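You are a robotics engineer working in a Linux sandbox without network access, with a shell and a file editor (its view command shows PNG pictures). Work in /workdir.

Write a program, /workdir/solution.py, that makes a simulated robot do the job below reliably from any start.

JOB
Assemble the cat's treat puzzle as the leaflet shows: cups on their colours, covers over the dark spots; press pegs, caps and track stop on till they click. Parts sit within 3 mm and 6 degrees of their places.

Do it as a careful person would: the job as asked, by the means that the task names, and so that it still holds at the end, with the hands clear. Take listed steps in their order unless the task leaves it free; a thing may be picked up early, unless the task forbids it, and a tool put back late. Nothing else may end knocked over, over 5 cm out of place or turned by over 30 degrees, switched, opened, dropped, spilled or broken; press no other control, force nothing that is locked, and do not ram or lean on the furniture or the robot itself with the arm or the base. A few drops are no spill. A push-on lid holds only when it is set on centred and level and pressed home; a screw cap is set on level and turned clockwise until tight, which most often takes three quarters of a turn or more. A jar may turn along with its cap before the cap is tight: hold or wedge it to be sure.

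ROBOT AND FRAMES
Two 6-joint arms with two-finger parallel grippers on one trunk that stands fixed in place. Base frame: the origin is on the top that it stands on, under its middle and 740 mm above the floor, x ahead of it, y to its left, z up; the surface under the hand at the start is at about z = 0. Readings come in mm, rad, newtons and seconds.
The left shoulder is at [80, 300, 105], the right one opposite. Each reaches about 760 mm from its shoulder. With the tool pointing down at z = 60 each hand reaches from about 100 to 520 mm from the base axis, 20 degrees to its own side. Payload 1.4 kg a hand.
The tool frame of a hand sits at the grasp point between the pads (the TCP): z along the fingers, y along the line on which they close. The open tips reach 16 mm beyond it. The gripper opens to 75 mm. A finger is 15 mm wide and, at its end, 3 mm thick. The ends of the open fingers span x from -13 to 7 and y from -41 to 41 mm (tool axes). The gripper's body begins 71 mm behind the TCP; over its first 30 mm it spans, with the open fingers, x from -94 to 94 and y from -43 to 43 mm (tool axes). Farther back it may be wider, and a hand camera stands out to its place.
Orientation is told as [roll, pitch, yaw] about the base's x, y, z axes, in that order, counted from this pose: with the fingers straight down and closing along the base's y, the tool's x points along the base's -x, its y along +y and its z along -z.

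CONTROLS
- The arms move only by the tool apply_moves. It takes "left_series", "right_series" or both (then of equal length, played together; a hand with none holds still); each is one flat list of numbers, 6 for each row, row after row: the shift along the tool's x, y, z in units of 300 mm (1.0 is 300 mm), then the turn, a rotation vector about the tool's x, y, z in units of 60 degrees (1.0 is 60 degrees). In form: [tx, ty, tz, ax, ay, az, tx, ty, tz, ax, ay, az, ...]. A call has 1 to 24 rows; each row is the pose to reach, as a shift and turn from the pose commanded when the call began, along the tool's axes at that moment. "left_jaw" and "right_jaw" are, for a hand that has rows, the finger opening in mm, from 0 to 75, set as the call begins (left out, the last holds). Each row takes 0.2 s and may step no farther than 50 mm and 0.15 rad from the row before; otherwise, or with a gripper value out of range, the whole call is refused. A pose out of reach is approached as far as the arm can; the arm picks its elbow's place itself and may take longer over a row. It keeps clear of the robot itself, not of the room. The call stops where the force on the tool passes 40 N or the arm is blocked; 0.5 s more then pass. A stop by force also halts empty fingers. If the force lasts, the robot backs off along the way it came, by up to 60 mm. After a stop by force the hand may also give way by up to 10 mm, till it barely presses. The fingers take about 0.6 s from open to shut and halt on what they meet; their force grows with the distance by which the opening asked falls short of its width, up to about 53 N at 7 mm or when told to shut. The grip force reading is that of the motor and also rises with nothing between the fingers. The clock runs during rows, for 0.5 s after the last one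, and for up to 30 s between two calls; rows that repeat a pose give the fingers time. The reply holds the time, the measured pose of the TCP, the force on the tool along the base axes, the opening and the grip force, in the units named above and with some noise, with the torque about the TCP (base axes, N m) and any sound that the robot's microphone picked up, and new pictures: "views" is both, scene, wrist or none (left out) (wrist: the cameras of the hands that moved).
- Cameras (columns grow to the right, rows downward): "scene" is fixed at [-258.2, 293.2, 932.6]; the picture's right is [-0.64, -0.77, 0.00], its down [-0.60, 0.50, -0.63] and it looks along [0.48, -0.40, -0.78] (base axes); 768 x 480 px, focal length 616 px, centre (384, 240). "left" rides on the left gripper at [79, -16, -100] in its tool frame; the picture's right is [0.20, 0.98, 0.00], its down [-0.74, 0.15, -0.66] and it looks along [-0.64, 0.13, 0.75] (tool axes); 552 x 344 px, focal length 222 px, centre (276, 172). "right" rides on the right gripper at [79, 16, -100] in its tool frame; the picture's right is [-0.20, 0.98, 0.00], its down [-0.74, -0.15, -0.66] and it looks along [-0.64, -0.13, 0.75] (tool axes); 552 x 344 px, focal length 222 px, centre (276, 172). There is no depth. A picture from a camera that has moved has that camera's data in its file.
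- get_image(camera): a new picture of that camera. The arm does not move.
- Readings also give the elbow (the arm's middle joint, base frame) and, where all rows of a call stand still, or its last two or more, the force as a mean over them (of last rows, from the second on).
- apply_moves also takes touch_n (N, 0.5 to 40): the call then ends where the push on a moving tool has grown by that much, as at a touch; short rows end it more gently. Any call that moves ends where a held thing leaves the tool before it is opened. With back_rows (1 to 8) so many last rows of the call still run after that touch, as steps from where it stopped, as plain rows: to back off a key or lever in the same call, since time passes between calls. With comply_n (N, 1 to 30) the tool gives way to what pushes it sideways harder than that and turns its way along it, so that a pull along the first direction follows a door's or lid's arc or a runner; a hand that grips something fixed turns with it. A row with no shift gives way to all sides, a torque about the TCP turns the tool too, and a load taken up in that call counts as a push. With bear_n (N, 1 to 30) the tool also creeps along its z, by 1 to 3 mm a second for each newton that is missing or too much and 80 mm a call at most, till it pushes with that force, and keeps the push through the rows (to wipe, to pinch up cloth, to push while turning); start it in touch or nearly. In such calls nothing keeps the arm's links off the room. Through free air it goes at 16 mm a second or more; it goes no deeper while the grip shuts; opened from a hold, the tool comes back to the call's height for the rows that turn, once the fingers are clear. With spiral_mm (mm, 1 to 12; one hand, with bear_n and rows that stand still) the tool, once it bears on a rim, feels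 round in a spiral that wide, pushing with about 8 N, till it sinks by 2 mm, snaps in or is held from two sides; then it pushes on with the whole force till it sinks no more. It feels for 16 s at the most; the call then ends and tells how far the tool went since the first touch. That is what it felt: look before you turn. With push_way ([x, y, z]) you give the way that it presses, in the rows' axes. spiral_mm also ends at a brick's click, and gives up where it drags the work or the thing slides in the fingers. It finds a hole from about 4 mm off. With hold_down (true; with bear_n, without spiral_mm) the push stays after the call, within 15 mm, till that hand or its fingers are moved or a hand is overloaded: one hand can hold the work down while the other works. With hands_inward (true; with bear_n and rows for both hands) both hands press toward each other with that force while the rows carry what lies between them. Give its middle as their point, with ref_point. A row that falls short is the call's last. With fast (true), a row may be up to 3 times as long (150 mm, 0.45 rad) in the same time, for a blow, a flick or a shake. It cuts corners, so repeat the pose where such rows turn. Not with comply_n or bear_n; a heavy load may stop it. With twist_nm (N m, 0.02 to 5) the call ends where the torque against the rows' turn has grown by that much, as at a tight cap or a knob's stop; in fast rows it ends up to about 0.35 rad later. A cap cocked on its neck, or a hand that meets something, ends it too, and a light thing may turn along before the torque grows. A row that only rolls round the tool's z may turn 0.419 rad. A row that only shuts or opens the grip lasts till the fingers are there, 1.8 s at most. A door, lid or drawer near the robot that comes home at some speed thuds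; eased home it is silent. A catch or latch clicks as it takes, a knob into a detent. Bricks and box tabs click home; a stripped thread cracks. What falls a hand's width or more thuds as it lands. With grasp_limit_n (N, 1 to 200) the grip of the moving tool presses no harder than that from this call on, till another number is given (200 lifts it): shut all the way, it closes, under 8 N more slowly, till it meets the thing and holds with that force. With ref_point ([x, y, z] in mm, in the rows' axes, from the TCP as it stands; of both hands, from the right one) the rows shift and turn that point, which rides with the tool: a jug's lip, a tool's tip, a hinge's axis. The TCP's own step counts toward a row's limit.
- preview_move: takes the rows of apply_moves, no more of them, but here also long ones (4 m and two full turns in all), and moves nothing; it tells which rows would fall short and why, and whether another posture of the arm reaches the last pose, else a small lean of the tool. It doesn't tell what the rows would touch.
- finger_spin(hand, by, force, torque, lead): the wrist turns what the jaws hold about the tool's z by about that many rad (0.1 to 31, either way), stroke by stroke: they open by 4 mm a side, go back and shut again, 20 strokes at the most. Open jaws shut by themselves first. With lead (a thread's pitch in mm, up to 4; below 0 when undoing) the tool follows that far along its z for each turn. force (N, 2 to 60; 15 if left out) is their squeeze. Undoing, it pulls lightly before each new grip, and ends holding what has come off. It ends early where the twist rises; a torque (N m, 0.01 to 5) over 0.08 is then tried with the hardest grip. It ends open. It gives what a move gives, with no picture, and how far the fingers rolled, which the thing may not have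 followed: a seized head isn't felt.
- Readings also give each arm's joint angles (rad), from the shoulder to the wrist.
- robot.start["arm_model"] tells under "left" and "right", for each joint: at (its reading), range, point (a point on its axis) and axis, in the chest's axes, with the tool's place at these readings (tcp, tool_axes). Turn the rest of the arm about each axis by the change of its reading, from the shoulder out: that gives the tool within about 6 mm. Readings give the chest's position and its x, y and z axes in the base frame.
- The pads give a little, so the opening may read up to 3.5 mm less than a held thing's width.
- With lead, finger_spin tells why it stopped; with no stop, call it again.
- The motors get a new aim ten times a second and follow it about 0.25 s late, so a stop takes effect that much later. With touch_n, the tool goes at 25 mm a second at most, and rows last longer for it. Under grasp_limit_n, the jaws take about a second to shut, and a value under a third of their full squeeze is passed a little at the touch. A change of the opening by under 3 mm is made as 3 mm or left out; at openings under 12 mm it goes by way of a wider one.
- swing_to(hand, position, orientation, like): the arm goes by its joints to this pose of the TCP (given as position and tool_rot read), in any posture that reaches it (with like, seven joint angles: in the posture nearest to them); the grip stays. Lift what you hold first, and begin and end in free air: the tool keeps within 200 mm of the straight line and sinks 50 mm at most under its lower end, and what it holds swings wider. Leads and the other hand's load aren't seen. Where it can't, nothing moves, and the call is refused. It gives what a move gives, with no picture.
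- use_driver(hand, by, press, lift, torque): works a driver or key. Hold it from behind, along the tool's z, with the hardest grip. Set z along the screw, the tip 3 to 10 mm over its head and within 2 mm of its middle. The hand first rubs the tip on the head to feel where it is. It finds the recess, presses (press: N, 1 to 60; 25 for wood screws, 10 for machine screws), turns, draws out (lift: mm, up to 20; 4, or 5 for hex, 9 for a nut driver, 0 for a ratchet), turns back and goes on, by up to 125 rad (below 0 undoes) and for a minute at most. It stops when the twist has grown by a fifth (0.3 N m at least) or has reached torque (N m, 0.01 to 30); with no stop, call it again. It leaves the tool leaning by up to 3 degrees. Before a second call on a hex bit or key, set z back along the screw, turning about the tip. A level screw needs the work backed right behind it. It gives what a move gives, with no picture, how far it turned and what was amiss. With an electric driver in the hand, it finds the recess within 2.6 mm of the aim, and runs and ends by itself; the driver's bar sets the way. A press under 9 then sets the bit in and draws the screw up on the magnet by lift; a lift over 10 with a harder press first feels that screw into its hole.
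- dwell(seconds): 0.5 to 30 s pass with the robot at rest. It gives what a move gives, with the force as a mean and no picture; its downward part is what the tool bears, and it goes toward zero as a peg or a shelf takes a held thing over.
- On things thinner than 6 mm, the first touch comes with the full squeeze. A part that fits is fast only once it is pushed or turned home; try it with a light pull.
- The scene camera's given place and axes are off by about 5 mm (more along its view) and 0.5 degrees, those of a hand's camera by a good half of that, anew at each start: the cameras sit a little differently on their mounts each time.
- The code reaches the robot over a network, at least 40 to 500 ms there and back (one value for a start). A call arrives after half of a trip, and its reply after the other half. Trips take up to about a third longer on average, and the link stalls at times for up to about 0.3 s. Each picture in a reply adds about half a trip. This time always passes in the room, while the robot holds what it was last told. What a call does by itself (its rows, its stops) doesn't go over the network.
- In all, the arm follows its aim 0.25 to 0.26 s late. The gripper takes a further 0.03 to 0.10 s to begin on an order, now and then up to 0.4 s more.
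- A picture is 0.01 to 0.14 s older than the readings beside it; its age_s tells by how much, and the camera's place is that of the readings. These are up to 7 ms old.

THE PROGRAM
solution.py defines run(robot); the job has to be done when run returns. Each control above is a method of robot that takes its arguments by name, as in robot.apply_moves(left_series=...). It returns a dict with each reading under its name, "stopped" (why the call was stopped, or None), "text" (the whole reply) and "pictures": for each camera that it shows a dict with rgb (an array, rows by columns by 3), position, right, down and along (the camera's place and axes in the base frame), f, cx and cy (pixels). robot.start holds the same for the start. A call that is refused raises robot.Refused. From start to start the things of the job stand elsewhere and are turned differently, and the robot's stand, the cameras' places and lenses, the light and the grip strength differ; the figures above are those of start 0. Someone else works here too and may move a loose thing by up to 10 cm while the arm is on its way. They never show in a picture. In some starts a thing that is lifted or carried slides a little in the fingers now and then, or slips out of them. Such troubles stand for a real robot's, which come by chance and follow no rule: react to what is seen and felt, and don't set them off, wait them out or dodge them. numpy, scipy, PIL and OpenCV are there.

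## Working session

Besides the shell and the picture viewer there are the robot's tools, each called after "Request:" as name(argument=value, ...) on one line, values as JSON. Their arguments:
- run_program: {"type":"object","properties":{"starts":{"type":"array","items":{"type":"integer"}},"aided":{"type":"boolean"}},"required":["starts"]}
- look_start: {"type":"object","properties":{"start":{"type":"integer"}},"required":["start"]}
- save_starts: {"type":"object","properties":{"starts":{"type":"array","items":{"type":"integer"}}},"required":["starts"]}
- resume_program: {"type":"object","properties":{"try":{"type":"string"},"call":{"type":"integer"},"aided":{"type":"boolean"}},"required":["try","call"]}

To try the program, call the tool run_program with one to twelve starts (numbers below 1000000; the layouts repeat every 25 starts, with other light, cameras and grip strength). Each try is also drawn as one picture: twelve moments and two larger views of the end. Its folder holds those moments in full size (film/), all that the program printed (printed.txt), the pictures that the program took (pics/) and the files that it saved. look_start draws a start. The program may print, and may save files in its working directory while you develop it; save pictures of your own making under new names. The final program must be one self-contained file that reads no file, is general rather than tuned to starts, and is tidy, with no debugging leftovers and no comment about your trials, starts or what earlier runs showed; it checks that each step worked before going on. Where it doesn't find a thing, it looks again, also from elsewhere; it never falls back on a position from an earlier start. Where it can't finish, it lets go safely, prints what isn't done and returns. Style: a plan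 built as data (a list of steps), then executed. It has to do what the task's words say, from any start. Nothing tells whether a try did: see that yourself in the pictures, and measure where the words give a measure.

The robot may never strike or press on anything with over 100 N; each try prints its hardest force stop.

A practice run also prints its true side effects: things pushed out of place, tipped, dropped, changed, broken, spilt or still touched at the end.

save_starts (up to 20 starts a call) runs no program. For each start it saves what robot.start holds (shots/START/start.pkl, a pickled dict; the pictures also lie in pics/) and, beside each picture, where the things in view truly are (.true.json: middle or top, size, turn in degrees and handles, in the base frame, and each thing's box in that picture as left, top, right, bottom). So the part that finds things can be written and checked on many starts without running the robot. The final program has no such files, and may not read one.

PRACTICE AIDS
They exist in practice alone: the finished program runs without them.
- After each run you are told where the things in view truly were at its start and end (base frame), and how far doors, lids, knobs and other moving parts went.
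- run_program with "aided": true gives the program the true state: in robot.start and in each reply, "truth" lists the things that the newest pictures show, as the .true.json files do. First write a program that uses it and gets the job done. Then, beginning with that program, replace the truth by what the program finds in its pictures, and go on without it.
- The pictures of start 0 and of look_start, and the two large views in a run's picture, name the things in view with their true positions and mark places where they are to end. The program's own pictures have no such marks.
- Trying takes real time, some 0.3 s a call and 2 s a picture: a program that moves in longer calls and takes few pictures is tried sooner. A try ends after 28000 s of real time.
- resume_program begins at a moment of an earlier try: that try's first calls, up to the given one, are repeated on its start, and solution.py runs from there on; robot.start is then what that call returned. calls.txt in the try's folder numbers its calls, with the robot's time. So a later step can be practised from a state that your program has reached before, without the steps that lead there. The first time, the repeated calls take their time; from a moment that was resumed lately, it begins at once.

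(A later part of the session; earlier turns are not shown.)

```bash
cd /workdir; cat build.py; cat src/kin.py src/models.py src/find.py
```

```text
"build.py [out]: concatenate src into one file"
import re,sys,ast
names='kin see models arm find world spot room plan handle survey fitting job'.split()
body=[]
for n in names:
    for l in open(f'/workdir/src/{n}.py').read().split('\n'):
        if l.endswith('#D') or re.match(r'(from \w[\w.]* import|import )',l): continue
        body.append(l)
    body.append('')
head=open('/workdir/src/head.txt').read()
text=head+'\n'.join(body)
text=re.sub(r'\n+# -{20,}','\n\n\n# '+'-'*64,text); text=re.sub(r'\n{4,}','\n\n\n',text).rstrip()+'\n'
tree=ast.parse(text); assert 'dbg' not in text
defs=[n.name for n in ast.walk(tree) if isinstance(n,(ast.FunctionDef,ast.ClassDef))]+[t.id for n in tree.body if isinstance(n,ast.Assign) for t in n.targets if isinstance(t,ast.Name)]
print('unused:',[d for d in defs if len(re.findall(r'\b%s\b'%d,text))<2],'lines',text.count('\n'),'longest',max(map(len,text.split('\n'))))
open(sys.argv[1] if len(sys.argv)>1 else '/workdir/solution.py','w').write(text)
from contextlib import suppress

import numpy as np
from scipy.spatial.transform import Rotation
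from debug import *  #D

# ---------------------------------------------------------------- poses and arm kinematics
DOWN = np.diag([-1.0, 1.0, -1.0])
ARM_BASE = {"left": np.array([60.0, 300.0]), "right": np.array([60.0, -300.0])}
UPPER, FORE, FORE_BEND, WRIST = 264.0, 252.24, 0.2402, 74.0
TCP_FROM_WRIST = np.array([44.0, 0.0, 166.3])
JOINT_LOW = np.array([-2.58, -1.535, 0.035, -1.535, -1.535, -2.059])
JOINT_HIGH = np.array([2.58, 2.059, 3.054, 1.535, 1.535, 2.059])
deg = np.radians


def rot(axis, angle):
    """Rotation matrices about a coordinate axis (0, 1 or 2), for one angle or an array of them."""
    angle = np.asarray(angle, float)
    i, j = (axis + 1) % 3, (axis + 2) % 3
    m = np.zeros(angle.shape + (3, 3))
    m[..., axis, axis] = 1
    m[..., i, i] = m[..., j, j] = np.cos(angle)
    m[..., j, i] = np.sin(angle)
    m[..., i, j] = -m[..., j, i]
    return m


def pose(position=(0, 0, 0), rotation=np.eye(3)):
    position, rotation = np.asarray(position, float), np.asarray(rotation, float)
    t = np.zeros(np.broadcast_shapes(position.shape[:-1], rotation.shape[:-2]) + (4, 4))
    t[..., :3, :3], t[..., :3, 3], t[..., 3, 3] = rotation, position, 1
    return t


def inv(t):
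    return np.linalg.inv(t)


def carry(t, points):
    """Points given in the frame t, in the frame that t is given in."""
    return np.asarray(points, float) @ np.swapaxes(t[..., :3, :3], -1, -2) + (t[..., None, :3, 3] if t.ndim > 2 else t[:3, 3])


def twist(v):
    """The pose for a shift v[:3] and a rotation vector v[3:]."""
    return pose(v[..., :3], Rotation.from_rotvec(v[..., 3:]).as_matrix())


def untwist(t):
    return np.r_[t[:3, 3], Rotation.from_matrix(t[:3, :3]).as_rotvec()]


def shifted(t, shift):
    t = t.copy()
    t[..., :3, 3] += shift
    return t


def unit(v):
    return v / np.maximum(np.linalg.norm(v, axis=-1, keepdims=True), 1e-12)


def wrap(angle):
    return (angle + np.pi) % (2 * np.pi) - np.pi


def tool_axes(yaw, lean=0.0):
    """Fingers down, turned by yaw; a positive lean raises the camera's side."""
    return rot(2, yaw) @ rot(1, lean) @ DOWN


def arm_frames(hand, q):
    """Shoulder, elbow and wrist pitch points, and the tool pose, for joint angles q (..., 6)."""
    q = np.asarray(q, float)
    pitch = q[..., 1] + q[..., 2] + q[..., 3]
    out = np.stack([np.cos(q[..., 0]), np.sin(q[..., 0]), 0 * pitch], -1)
    up = np.array([0.0, 0.0, 1.0])

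    def link(length, angle):
        return length * (np.sin(angle)[..., None] * out + np.cos(angle)[..., None] * up)

    shoulder = np.r_[ARM_BASE[hand], 105.0] + 20 * out
    elbow = shoulder + link(UPPER, q[..., 1])
    knuckle = elbow + link(FORE, q[..., 1] + q[..., 2] - FORE_BEND)
    axes = rot(2, q[..., 0]) @ rot(1, pitch - np.pi) @ rot(0, q[..., 4]) @ DOWN @ rot(2, q[..., 5])
    return shoulder, elbow, knuckle, pose(knuckle + link(WRIST, pitch) + axes @ TCP_FROM_WRIST, axes)


def forward(hand, q):
    return arm_frames(hand, q)[3]


def joints_for(hand, t):
    """Joint angles for tool poses t (..., 4, 4); NaN where the arm is too short."""
    axes = t[..., :3, :3]
    centre = t[..., :3, 3] - axes @ TCP_FROM_WRIST
    d = centre[..., :2] - ARM_BASE[hand]
    turn = np.arctan2(d[..., 1], d[..., 0])
    local = rot(2, -turn) @ axes
    pitch = np.arctan2(local[..., 0, 2], local[..., 2, 2]) % (2 * np.pi)
    side = np.arcsin(np.clip(local[..., 1, 2], -1, 1))
    rest = DOWN @ rot(0, -side) @ rot(1, np.pi - pitch) @ local
    roll = np.arctan2(rest[..., 1, 0], rest[..., 0, 0])
    r = np.hypot(d[..., 0], d[..., 1]) - 20 - WRIST * np.sin(pitch)
    z = centre[..., 2] - 105 - WRIST * np.cos(pitch)
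    c = (r * r + z * z - UPPER ** 2 - FORE ** 2) / (2 * UPPER * FORE)
    bend = np.arccos(np.where(np.abs(c) < 1, c, np.nan))
    lean = np.arctan2(r, z) - np.arctan2(FORE * np.sin(bend), UPPER + FORE * np.cos(bend))
    elbow = bend + FORE_BEND
    return np.stack([turn, lean, elbow, pitch - lean - elbow, side, roll], -1)


def joint_margin(q):
    """How far (rad) the nearest joint is from its end; negative when out of reach."""
    room = np.minimum(q - JOINT_LOW, JOINT_HIGH - q)
    room[..., 2] = np.minimum(room[..., 2], q[..., 2] - FORE_BEND - 0.3)
    return np.nan_to_num(room.min(-1), nan=-1.0)
from see import *

# ---------------------------------------------------------------- the puzzle and the gripper, in mm
BOARD_TOP, WELL_FLOOR = 30.0, 16.0
WELLS = {"red": (-146, 64), "yellow": (-86, 64), "green": (-26, 64), "blue": (34, 64)}
POSTS = [(-150, 0), (-50, 0)]
TRACK = -64.0
TRACK_MOUTH = 18.1  # where a slider's middle is when it meets the rails
STOP_HOLE = (10.5, TRACK)
PINS = [(122, 32)] + [(122 + 42 * np.cos(a), 32 + 42 * np.sin(a)) for a in deg(30 + 60 * np.arange(6))]
RAILS = [block((-166.2, -3.9), (TRACK + side * inner, TRACK + side * 28.2), heights)
         for side in (-1, 1) for inner, heights in ((13, (7.3, 10.3)), (22, (0, 7.3)))]
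PROFILES = {"cup": [(21.5, 0), (22, 0.5), (22, 43.5), (21.5, 44)], "stop": [(9.3, 0), (10, 0.7), (10, 41.3), (9.3, 42)],
            "peg": [(9, 0), (8.95, 11), (8.45, 22), (7.3, 33.5), (6.45, 36), (5.3, 37)]}
CUP_MOUTH = Shape(lathe([(18.8, 44)]), "hollow", solid=False)


def oval(centre, half):
    return lathe([(1, 0)], sides=20) * (*half, 1) + (*centre, 0)


def board_shapes():
    """The bare board. Its frame has z = 0 on the top face and x along the track toward the open end."""
    marks = [(lathe([(27.9, 0)], place, 48), colour) for colour, place in WELLS.items()]
    marks += [(lathe([(11.8, 0)], (u + 44, v)), "brown") for u, v in POSTS]
    marks += [(lathe([(10.9, 0)], (u, TRACK)), "brown") for u in (-143, -83, -23)]
    marks += [(lathe([(11.1, 0)], STOP_HOLE), "brown"), (oval((145.2, -74.7), (9.2, 8.4)), "brown")]
    marks += [(oval(toe, (3.8, 5.0)), "brown") for toe in [(150.3, -56.9), (139.9, -56.9), (158.3, -65), (132, -65)]]
    white = [lathe(profile, post, 16) for post in POSTS for profile in ([(6.4, 0), (6.4, 7.7)], [(3.9, 7.7), (3.9, 15.5), (2.9, 16.5)])]
    white += [lathe([(3.9, 0), (3.9, 6.8), (2.9, 7.8)], pin, 16) for pin in PINS]
    white += RAILS + [block((-178, -166.2), (TRACK - 28.2, TRACK + 28.2), (0, 9.4))]
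    return ([Shape(block((-180, 180), (-100, 100), (-BOARD_TOP, 0)), "wood", solid=False, weight=0.4)]
            + [Shape(points, colour, "wood", solid=False) for points, colour in marks] + [Shape(points, "white", "wood") for points in white])


def part_shapes(kind, colour):
    """The convex pieces of a part; its origin is the middle of its underside (of a cover: under its hole)."""
    if kind == "cap":
        return [Shape(lathe([(11, 14), (6, 17.9)]), colour), Shape(lathe([(11, 0), (11, 14)]), None, solid=False, weight=0.5)]
    if kind == "slider":
        flange = np.r_[block((-22, 22), (-17, 17), (0, 5.5)), block((-19, 19), (-20, 20), (0, 5.5))]
        bodies = [flange, block((-22, 22), (-11.5, 11.5), (5.5, 12)), lathe([(9, 12), (9, 31), (8, 32)])]
    elif kind == "cover":
        bodies = [lathe([(15, 0), (15, 8)]), block((0, 44), (-9, 9), (0, 7.4)), lathe([(17, 0), (17, 7.2)], (44, 0)),
                  lathe([(6.8, 7.2), (6.8, 25), (5.8, 26)], (44, 0))]
    else:
        bodies = [lathe(PROFILES[kind])]
    return [Shape(points, colour) for points in bodies]


FINGER = np.array([  # z, x on the camera's side, x on the far side, outer y, inner y on the camera's side, inner y on the far side
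    (17.9, 3.6, -2.8, 2.3, 0, 0), (14.9, 5.2, -5.6, 2.8, 0, 0), (3.9, 5.6, -14.7, 4.8, 0, -0.2), (-8.1, 4.7, -25.8, 7.2, -0.8, 0.4),
    (-28.1, 4.9, -46.2, 14.8, 1.1, 2.2), (-53.1, 4.3, -79.9, 26.4, 4, 1.9), (-61.1, 3.9, -92, 26, 5, 2.3)])


def gripper_shapes(opening):
    """Both fingers and the gripper's body, in the tool's frame."""
    shapes = [Shape(block((8, -94), (-55, 55), (-62, -110)), "black", weight=0)]
    for side in (-1, 1):
        rings = np.array([[(near, outer, z), (near, near_in, z), (far, 0.8 * outer, z), (far, far_in, z)]
                          for z, near, far, outer, near_in, far_in in FINGER])
        rings = (rings + (0, opening / 2, 0)) * (1, side, 1)
        shapes += [Shape(rings[a:b].reshape(-1, 3), "black") for a, b in ((0, 3), (2, 4), (3, 5), (4, 7))]
    return shapes
from arm import *

# ---------------------------------------------------------------- finding the board and the leaflet
BOARD = board_shapes()


def plan_view(picture, camera, xs, ys, height):
    """What the picture shows of a level plane, on a grid: colours, and whether each point is in sight."""
    seen_at = carry(inv(camera), np.stack(np.meshgrid(xs, ys, [height], indexing="ij"), -1)[:, :, 0].reshape(-1, 3))
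    pixels = picture.project(seen_at).reshape(len(xs), len(ys), 2)
    return picture.sample(pixels), picture.inside(pixels) & (seen_at[:, 2] > 8).reshape(pixels.shape[:2]) & (picture.at(picture.hidden, pixels) == 0)


def match_board(picture, camera, yaws):
    """Score, x, y and yaw of the best match of the board's colours, seen from above."""
    cell = 4.0
    xs, ys = np.arange(-150, 710, cell), np.arange(-750, 750, cell)
    rgb, seen = plan_view(picture, camera, xs, ys, BOARD_TOP)
    hsv = hsv_of(rgb)
    maps = {colour: (likeness(hsv, colour) * seen).astype(np.float32) for colour in (*WELLS, "wood", "white")}
    grid = np.stack(np.meshgrid(*[np.arange(-56, 57) * cell] * 2, indexing="ij"), -1)
    best = (-1.0, 0.0, 0.0, 0.0)
    for yaw in yaws:
        u, v = np.moveaxis(grid @ rot(2, yaw)[:2, :2], -1, 0)
        outside = np.maximum(np.abs(u) - 180, np.abs(v) - 100)
        rails = (np.abs(np.abs(v - TRACK) - 21) < 8) & (np.abs(u + 88) < 88)
        stamps = {colour: np.abs(np.hypot(u - at[0], v - at[1]) - 22) < 7 for colour, at in WELLS.items()}
        wood = (outside < 0) & ~rails & ~sum(np.hypot(u - at[0], v - at[1]) < 28 for at in WELLS.values()).astype(bool)
        rim = (outside > 6) & (outside < 22)
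        stamps = {colour: stamp / stamp.sum() for colour, stamp in stamps.items()}
        stamps["white"], stamps["wood"] = rails / rails.sum() - 0.7 * wood / wood.sum(), 3 * wood / wood.sum() - 1.5 * rim / rim.sum()
        score = sum(cv2.matchTemplate(maps[colour], stamp.astype(np.float32), cv2.TM_CCORR) for colour, stamp in stamps.items()) / 8
        i, j = np.unravel_index(score.argmax(), score.shape)
        best = max(best, (float(score[i, j]), xs[i + 56], ys[j + 56], yaw))
    return best


def locate_board(picture, camera):
    """The same for any yaw."""
    return match_board(picture, camera, match_board(picture, camera, deg(np.arange(0, 360, 8)))[3] + deg(np.arange(-6, 7, 2)))


LEAFLET = np.array([[int(c) for c in row] for row in """
    0111122212122222121111122223 0121012222122222231111121222 1000012200012421111232111242 0000000100111111232122343222
    0154200001354312455434555542 1667763113454434444444445554 0025763124444413445432346554 1000110111234411123431113454
    2110014300112321111332111242 1232101111001111111111011122 2455532125410001110123244111 2445443344443200343224465211
    2344443102343113334444344311 1113444100011002334344333101 2243244100420000024555433000 1022000004876310016888777640
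    1046610156667775115778777740 1344431135676777515777777740 1134442000136775114666777750 1111221101011341114444666620
    """.split()], float)  # how dark the print is, in squares of 15 mm


def match_leaflet(views, board_y):
    """The pose of the middle of the leaflet's lower edge, from (picture, camera) pairs, and how well the print matches there."""
    up, across = np.meshgrid(292.5 - 15 * np.arange(20), 202.5 - 15 * np.arange(28), indexing="ij")
    sheet = np.stack([up * np.cos(deg(62)), across, up * np.sin(deg(62))], -1).reshape(-1, 3)
    best = np.array([540.0, board_y, 0.0])
    for steps, counts, blur in (((14, 14, 0.09), (6, 16, 4), 9), ((5, 5, 0.03), (4, 4, 4), 5), ((2, 2, 0.01), (3, 3, 3), 5)):
        tries = best + block(*[np.arange(-n, n + 1) * step for step, n in zip(steps, counts)])
        points = carry(pose(tries * (1, 1, 0), rot(2, tries[:, 2])), sheet).astype(np.float32)
        score, weight = np.zeros(len(tries)), 0.0
        for picture, camera in views:
            sigma = blur * picture.f / np.linalg.norm(camera[:3, 3] - (best[0] + 70, best[1], 130))
            dark = cv2.GaussianBlur(1 - picture.rgb[..., 2], (0, 0), sigma)
            pixels = picture.project(carry(inv(camera), points))
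            seen = picture.inside(pixels) & (picture.at(picture.hidden, pixels) == 0)
            count = seen.sum(1, keepdims=True) + 1e-6
            a, b = [(v - (v * seen).sum(1, keepdims=True) / count) * seen for v in (picture.at(dark, pixels), LEAFLET.ravel())]
            score += (a * b).sum(1) / np.sqrt((a * a).sum(1) * (b * b).sum(1) + 1e-6) * count[:, 0]
            weight += count[:, 0]
        best = tries[(score / np.sqrt(weight + 200)).argmax()]
    return pose(best * (1, 1, 0), rot(2, best[2])), (score / (weight + 100)).max()
```

```bash
cd /workdir; cat src/arm.py
```

```text
from models import *

# ---------------------------------------------------------------- where the hands really are, and moving them
HANDS = ("left", "right")
PLAY = np.array([3.3, 0.6, 0.3, 0.5, 0.6, 1.5]) / 1000  # half the backlash of each joint
STICTION = np.array([4.5, 9.0, 8.5, 6.0, 7.0, 7.5]) / 1000  # how far each joint trails its command
STIFFNESS = np.array([80.0, 80.0, 80.0, 40.0, 10.0, 10.0]) * 1000  # N mm per rad


def read_pose(reply, hand):
    return pose(reply[hand + "_position"], Rotation.from_euler("xyz", reply[hand + "_tool_rot"]).as_matrix() @ DOWN)


def gravity(hand, q):
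    """The moment of the arm's weight about each joint, in rough units."""
    shoulder, elbow, knuckle, t = arm_frames(hand, np.asarray(q)[..., None, :] + np.r_[np.zeros((1, 6)), np.eye(6) * 1e-4])
    heights = (0.75 * shoulder + 1.25 * elbow + knuckle)[..., 2] + t[..., 2, :] @ (0.4 * np.r_[-TCP_FROM_WRIST, 1] + (-32, 0, -80, 0.8))
    return (heights[..., :1] - heights[..., 1:]) * 100


def droop_under(load):
    """How far the commands must lead the readings to bear a load."""
    return load * (0, 0, 0.0035, 0, -0.015, 0) + (0, 0, -0.02, 0, 0, 0)


def jacobian(hand, q, point):
    """How a point that rides with the tool shifts, and the tool turns, for each joint (base axes)."""
    t = forward(hand, q + np.r_[np.zeros((1, 6)), np.eye(6) * 1e-5])
    places = t[:, :3] @ np.r_[point, 1]
    return np.c_[places[1:] - places[0], Rotation.from_matrix(t[1:, :3, :3] @ t[0, :3, :3].T).as_rotvec()].T * 1e5


class Gauge:
    """A Kalman filter for what the readings leave out, learnt from pictures of the board and of the fingers.

    For each hand: joint offsets, sag, backlash, a remainder that fades as the arm moves, the camera's mount and the arm's footing.
    Last come the board's x, y and yaw."""

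    LOCAL = 0.0014

    def __init__(self, start):
        self.mounts = {hand: inv(read_pose(start, hand)) @ Picture(start["pictures"][hand]).place for hand in HANDS}
        means = [np.r_[0, 2, -11, 0, 0, 0, 0, 0.55, 2.5, 7.5, -2.5, 0, PLAY * 1000, np.zeros(15), 4.5 * side, -12, 0] / 1000 for side in (1, -1)]
        spread = np.r_[0.015, 0.008, 0.014, [0.04] * 3, 1e-6, 0.0003, 0.0005, 0.003, 0.003, 1e-6, 0.0004 + PLAY / 5, [self.LOCAL] * 6,
                       [3.0] * 3, [0.006] * 3, 20, 20, 10, 0.005, 0.004, 1e-6]
        self.x, self.cov = np.r_[means[0], means[1], 0, 0, 0], np.diag(np.r_[spread, spread, 10, 10, 0.04] ** 2)
        for hand, base in ARM_BASE.items():
            places = block((200, 300, 400), base[1] * np.array([0, 0.5, 1, 1.5]), (40,))
            q = joints_for(hand, pose(places, DOWN))

            def middle(x):
                tools = [self.tool(hand, read + self.error(hand, gravity(hand, read), 0, x), x) for read in q]
                return pose(np.mean(tools, 0)[..., :3, 3])

            self.learn_place(middle, np.eye(3), places.mean(0), 2.5)

    def terms(self, hand, x=None):
        x = self.x if x is None else x
        return [x[..., k:k + 6] for k in 36 * HANDS.index(hand) + 6 * np.arange(6)]

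    def error(self, hand, load, slack, x=None):
        offset, sag, play, local, _, _ = self.terms(hand, x)
        return offset + sag * load - play * slack + local

    def mount(self, hand, x=None):
        return self.mounts[hand] @ twist(self.terms(hand, x)[4])

    def footing(self, hand, x=None):
        base = np.r_[ARM_BASE[hand], 0]
        return pose(base) @ twist(self.terms(hand, x)[5]) @ pose(-base)

    def frames(self, hand, q):
        """The true shoulder, elbow and wrist points and the true tool pose at the true joint angles q."""
        footing, (*points, tool) = self.footing(hand), arm_frames(hand, q)
        return [carry(footing, p) for p in points] + [footing @ tool]

    def tool(self, hand, q, x=None):
        return self.footing(hand, x) @ forward(hand, q)

    def joints(self, hand, tool):
        return joints_for(hand, inv(self.footing(hand)) @ tool)

    def margin(self, hand, q):
        """How far the nearest joint is from its end, truly or by its reading."""
        return np.minimum(joint_margin(q), joint_margin(q - self.terms(hand)[0]))

    def in_range(self, hand, q, margin):
        """The nearest posture that keeps this margin."""
        offset = self.terms(hand)[0]
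        return np.clip(q, JOINT_LOW + np.maximum(offset, 0) + margin, JOINT_HIGH + np.minimum(offset, 0) - margin)

    def board(self, x=None):
        x = self.x if x is None else x
        return pose(x[..., -3:] * (1, 1, 0) + (0, 0, BOARD_TOP), rot(2, x[..., -1]))

    def set_board(self, x, y, yaw):
        self.x[-3:] = x, y, yaw
        self.cov[-3:], self.cov[:, -3:] = 0, 0
        self.cov[-3:, -3:] = np.diag([10.0, 10.0, 0.04]) ** 2

    def loosen_board(self, by):
        self.cov[-3:, -3:] += np.diag([by, by, by / 150]) ** 2

    def moved(self, hand, turned):
        """Let the local remainder fade after the joints have turned by that much."""
        keep = np.exp(-(turned + 0.3 * turned.max() + 0.004) / 0.5)
        k = 36 * HANDS.index(hand) + 18 + np.arange(6)
        self.x[k] *= keep
        self.cov[k] *= keep[:, None]
        self.cov[:, k] *= keep
        self.cov[k, k] += self.LOCAL ** 2 * (1 - keep ** 2)

    def expect(self, model, x=None):
        """The pose that a model of the state gives, and its slope."""
        x = self.x if x is None else x
        t = model(x)
        near = inv(t) @ model(x + np.eye(len(x)) * 1e-5)
        return t, np.c_[near[:, :3, 3], Rotation.from_matrix(near[:, :3, :3]).as_rotvec()].T * 1e5

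    def learn(self, model, guess, spread, fit):
        """Take in an outline fit that began at `guess` with the covariance `spread`."""
        told = np.linalg.inv(fit.cov) - np.linalg.inv(spread)
        pull = np.linalg.solve(spread, untwist(inv(guess) @ fit.t))
        prior, x = np.linalg.inv(self.cov), self.x
        for _ in range(3 if np.linalg.norm(fit.t[:3, 3] - guess[:3, 3]) > 2 else 1):
            t, slope = self.expect(model, x)
            info = prior + slope.T @ told @ slope
            x = x + np.linalg.solve(info, slope.T @ (pull - told @ untwist(inv(fit.t) @ t)) - prior @ (x - self.x))
        cov = np.linalg.inv(info)
        self.x, self.cov = x, (cov + cov.T) / 2

    def learn_place(self, model, axes, values, noise):
        """Take in where the point that the model gives lies along these axes."""
        t, slope = self.expect(model)
        h = axes @ t[:3, :3] @ slope[:3]
        gain = self.cov @ h.T @ np.linalg.inv(h @ self.cov @ h.T + np.eye(len(h)) * noise ** 2)
        self.x, self.cov = self.x + gain @ (values - axes @ t[:3, 3]), self.cov - gain @ h @ self.cov


class Stance:
    """An arm's readings at one moment, and its true poses then, as the gauge's state x tells them."""

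    def __init__(self, gauge, hand, read, slack):
        self.gauge, self.hand, self.read, self.slack, self.load = gauge, hand, read, slack, gravity(hand, read)

    def joints(self, x=None):
        return self.read + self.gauge.error(self.hand, self.load, self.slack, x)

    def tool(self, x=None):
        return self.gauge.tool(self.hand, self.joints(x), x)

    def camera(self, x=None):
        return self.tool(x) @ self.gauge.mount(self.hand, x)


class Arm:
    """One arm, moved along paths of true joint angles; makes up for sag, friction and backlash."""

    def __init__(self, robot, hand, gauge):
        self.robot, self.hand, self.gauge = robot, hand, gauge
        self.read = joints_for(hand, read_pose(robot.start, hand))
        self.slack = np.zeros(6)
        self.aim = self.read + self.droop(self.read)
        self.lag = np.c_[np.zeros(6), STICTION]
        self.lag_cov = np.tile(np.diag([0.004, 0.002]) ** 2, (6, 1, 1))
        self.opening = self.jaw = robot.start[hand + "_opening"]
        self.reply, self.halted, self.synced = robot.start, False, False
        self.wrist_trail, self.clicks = np.array([0.004, 0.006]), 0

    def droop(self, q):
        return droop_under(gravity(self.hand, q))

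    @property
    def q(self):
        return self.stance().joints()

    @property
    def tool(self):
        return self.stance().tool()

    def stance(self):
        return Stance(self.gauge, self.hand, self.read.copy(), self.slack.copy())

    def centred(self):
        """The commands that leave every joint where it is, furthest from slipping either way."""
        return self.read + self.droop(self.read) + self.lag[:, 0]

    def sync(self):
        """Rows count from the last commanded pose, which is unknown at first and after a stop: command one outright."""
        aim = np.clip(self.centred(), JOINT_LOW + 0.008, JOINT_HIGH - 0.008)
        t = forward(self.hand, aim)
        try:
            reply = self.robot.swing_to(hand=self.hand, position=t[:3, 3].tolist(), like=self.reply[self.hand + "_joint angles"],
                                        orientation=Rotation.from_matrix(t[:3, :3] @ DOWN).as_euler("xyz").tolist())
        except self.robot.Refused:
            return
        self.take(reply, [aim], False)
        self.synced = not reply["stopped"]

    def commands(self, path):
        """Joint commands that drag the joints along a path of true angles."""
        load = gravity(self.hand, path)
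        centre, band = self.lag.T
        slack, at, trail = self.slack, self.q, self.aim - self.read - self.droop(self.read) - centre
        out = []
        for q, droop, weight in zip(path, self.droop(path), load):
            go = np.abs(q - at) > 0.0005
            slack, trail = np.where(go, np.sign(q - at), slack), np.where(go, np.sign(q - at) * band, trail)
            at = np.where(go, q, at)
            out.append(at - self.gauge.error(self.hand, weight, slack) + droop + centre + trail)
        return np.array(out)

    def send(self, aims, jaw=None, look=False, free=True, **options):
        """Play joint commands as rows, in as many calls as that takes; a stop ends it."""
        aims = self.short_steps(np.clip(aims, JOINT_LOW + 0.008, JOINT_HIGH - 0.008))
        self.jaw = self.jaw if jaw is None else float(np.clip(jaw, 0, 75))
        for first in range(0, len(aims), 24):
            batch = aims[first:first + 24]
            rows = [untwist(t) / np.repeat([300, np.pi / 3], 3) for t in inv(forward(self.hand, self.aim)) @ forward(self.hand, batch)]
            asked = {self.hand + "_series": np.ravel(rows).tolist(), **options}
            if jaw is not None and first == 0:
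                asked[self.hand + "_jaw"] = self.jaw
            if look and first + 24 >= len(aims):
                asked["views"] = "wrist"
            reply = self.robot.apply_moves(**asked)
            self.halted = bool(reply["stopped"]) or "out of reach" in reply["text"]
            self.take(reply, batch, free and not self.halted)
            if self.halted:
                self.aim, self.synced = self.centred(), False
                break

    def short_steps(self, aims):
        """The same commands with rows put in between where a step would be too long."""
        out = [self.aim]
        for aim in aims:
            step = untwist(inv(forward(self.hand, out[-1])) @ forward(self.hand, aim))
            count = int(max(np.linalg.norm(step[:3]) / 48, np.linalg.norm(step[3:]) / 0.144)) + 1
            out += list(np.linspace(out[-1], aim, count + 1)[1:])
        return np.array(out[1:])

    def take(self, reply, aims, free):
        """Follow the backlash through the rows, and learn how the joints trail their commands."""
        read = joints_for(self.hand, read_pose(reply, self.hand))
        self.clicks += "snap" in reply["text"] or "click" in reply["text"]
        centre, band = self.lag.T
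        at, heading, turned = self.read, np.zeros(6), np.zeros(6)
        pulled = aims - self.droop(aims) - centre if free else []
        for k, aim in enumerate(list(pulled) + [read]):
            now = np.clip(at, aim - band, aim + band) if k < len(pulled) else read
            if k < len(pulled):
                heading = np.where(np.abs(now - at) > 0.0003, np.sign(now - at), heading)
            if k != len(pulled) - 1:
                self.slack = np.clip(self.slack + (now - at) / PLAY, -1, 1)
                turned, at = turned + np.abs(now - at), now
        self.gauge.moved(self.hand, turned)
        self.lag_cov[:, 0, 0] += 0.0003 ** 2 + np.minimum(turned.max(), 0.5) * 0.002 ** 2
        trail = aims[-1] - read - self.droop(read)
        for j in np.flatnonzero(heading * self.synced):
            h = np.array([1, heading[j]])
            gain = self.lag_cov[j] @ h / (h @ self.lag_cov[j] @ h + (STICTION[j] / 3) ** 2)
            self.lag[j] += gain * np.clip(trail[j] - h @ self.lag[j], -0.02, 0.02)
            self.lag_cov[j] -= np.outer(gain, h @ self.lag_cov[j]) - np.diag([0, 0.0002 ** 2])
        self.lag[:, 1] = np.clip(self.lag[:, 1], STICTION / 3, STICTION * 2)
        self.aim, self.read, self.reply, self.opening = aims[-1], read, reply, reply[self.hand + "_opening"]

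    def paced(self, path, speed):
        """Rows along a dense path: `speed` mm a row at the most, easing in and out."""
        path = np.r_[[self.q], path]
        t = forward(self.hand, path)
        turns = Rotation.from_matrix(np.swapaxes(t[:-1, :3, :3], 1, 2) @ t[1:, :3, :3]).magnitude()
        steps = np.maximum(np.linalg.norm(np.diff(t[:, :3, 3], axis=0), axis=1), np.maximum(turns, np.abs(np.diff(path, axis=0)).max(1) * 0.6) * 320)
        along = np.r_[0, np.cumsum(steps + 1e-9)]
        count = int(along[-1] / speed + 1.6)
        pace = np.minimum(np.minimum(np.arange(count) + 1, 2 * (count - np.arange(count)) - 1), 3.0 if count > 2 else 1.5)
        pace[-1] = min(pace[-1], 1)
        marks = np.cumsum(pace) / pace.sum() * along[-1]
        return np.stack([np.interp(marks, along, column) for column in path.T], -1)

    def follow(self, path, speed=42, rest=0, **options):
        aims = self.commands(self.paced(path, speed))
        self.send(np.r_[aims, np.tile(aims[-1], (rest, 1))], **options)

    def line(self, target, start=None):
        """True joint angles along the straight way to a tool pose."""
        start = self.tool if start is None else start
        turn = Rotation.from_matrix(start[:3, :3].T @ target[:3, :3]).as_rotvec()
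        share = np.linspace(0, 1, int(np.linalg.norm(target[:3, 3] - start[:3, 3]) / 8 + np.linalg.norm(turn) * 20) + 2)[1:, None]
        return self.gauge.joints(self.hand, pose(start[:3, 3] + share * (target - start)[:3, 3], start[:3, :3] @ Rotation.from_rotvec(share * turn).as_matrix()))

    def stay(self, rows=1, **options):
        self.send(np.tile(self.centred(), (rows, 1)), free=False, **options)

    def miss(self, target, point):
        """How far a point that rides with the tool is from its place at the target pose, and the turn that is missing."""
        now = self.tool
        return np.r_[carry(target, point) - carry(now, point), Rotation.from_matrix(target[:3, :3] @ now[:3, :3].T).as_rotvec()]

    def nudge(self, target, point, rows=2, **options):
        """One short move that takes the point to its place at the target pose; the wrist rests if it can."""
        q, miss = self.q, self.miss(target, point)
        slope = jacobian(self.hand, q, point)
        step = np.linalg.solve(slope, miss)
        step[3:] *= np.abs(step[3:]) > 0.007
        step[:3] = np.linalg.solve(slope[:3, :3], miss[:3] - slope[:3, 3:] @ step[3:])
        self.send(self.commands(q + step * np.minimum(np.arange(1, rows + 1) / max(rows - 1, 1), 1)[:, None]), **options)

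    def settle(self, target, point, within=0.4, tries=4, **options):
        """Nudge the point until it is there; gives the distance that is left."""
        for _ in range(tries):
            miss = self.miss(target, point)
            if np.linalg.norm(miss[:3]) < within and np.linalg.norm(miss[3:]) < 0.015:
                break
            self.nudge(target, point, **options)
            if self.halted:
                break
        return np.linalg.norm(self.miss(target, point)[:3])

    def trim(self, point, place, within=0.4, tries=5):
        """With two wrist joints alone, shift a point of the tool till a dip would take it through `place`."""
        for _ in range(tries):
            slope, miss = jacobian(self.hand, self.q, point)[:3], place - carry(self.tool, point)
            step = np.linalg.solve(np.c_[slope[:, 3:5], slope @ self.downward(point)], miss)[:2]
            off = np.abs(step) * np.linalg.norm(slope[:, 3:5], axis=0) > within
            if not off.any():
                break
            back, on = self.centred(), self.centred()
            back[3:5] += off * (step - 0.011 - self.lag[3:5, 1])
            on[3:5] += off * (step + self.wrist_trail)
            wanted = self.read[3:5] + step
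            self.send([back, back, on], free=False)
            self.wrist_trail += 0.3 * off * np.clip(wanted - self.read[3:5], -0.006, 0.006)

    def downward(self, point):
        """The turns of the joints that lower a point of the tool by 1 mm: of the shoulder alone, if its lever is long."""
        slope = jacobian(self.hand, self.q, point)
        return np.eye(6)[1] / -slope[2, 1] if slope[2, 1] < -230 else np.linalg.solve(slope, -np.eye(6)[2]) * (0, 1, 1, 1, 0, 0)

    def dip(self, point, by):
        """Lower a point of the tool with as few joints as may be; a negative amount raises it."""
        turn = self.downward(point) * by
        moving = np.abs(turn) > 0.002
        self.send(self.centred() + np.sign(turn) * moving * self.lag[:, 1] + turn * np.array([[0.25], [0.65], [1]]), free=False)

    def give(self, point):
        """How far the commands must lead the joints for each newton that a point of the tool presses down with."""
        return -jacobian(self.hand, self.q, point)[2] / STIFFNESS

    def stir(self, point, reach, push=0):
        """Circle a point of the tool with the wrist, out to `reach` mm, under the load that it bears; then bear down, and ease off."""
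        lever = np.linalg.norm(jacobian(self.hand, self.q, point)[:3, 3:5], axis=0)
        radii = np.r_[np.linspace(1.5, reach, 15), [2.0] * (6 if push else 0)][:, None]
        angles = np.arange(len(radii)) * 1.2
        aims = np.tile(self.aim, (len(radii) + 2, 1))
        aims[:-2, 3:5] += np.c_[np.cos(angles), np.sin(angles)] * (radii / lever + self.lag[3:5, 1])
        aims[15:-2] += self.give(point) * push * np.minimum(np.arange(1, len(radii) - 14) / 3, 1)[:, None]
        self.send(aims, free=False)
```

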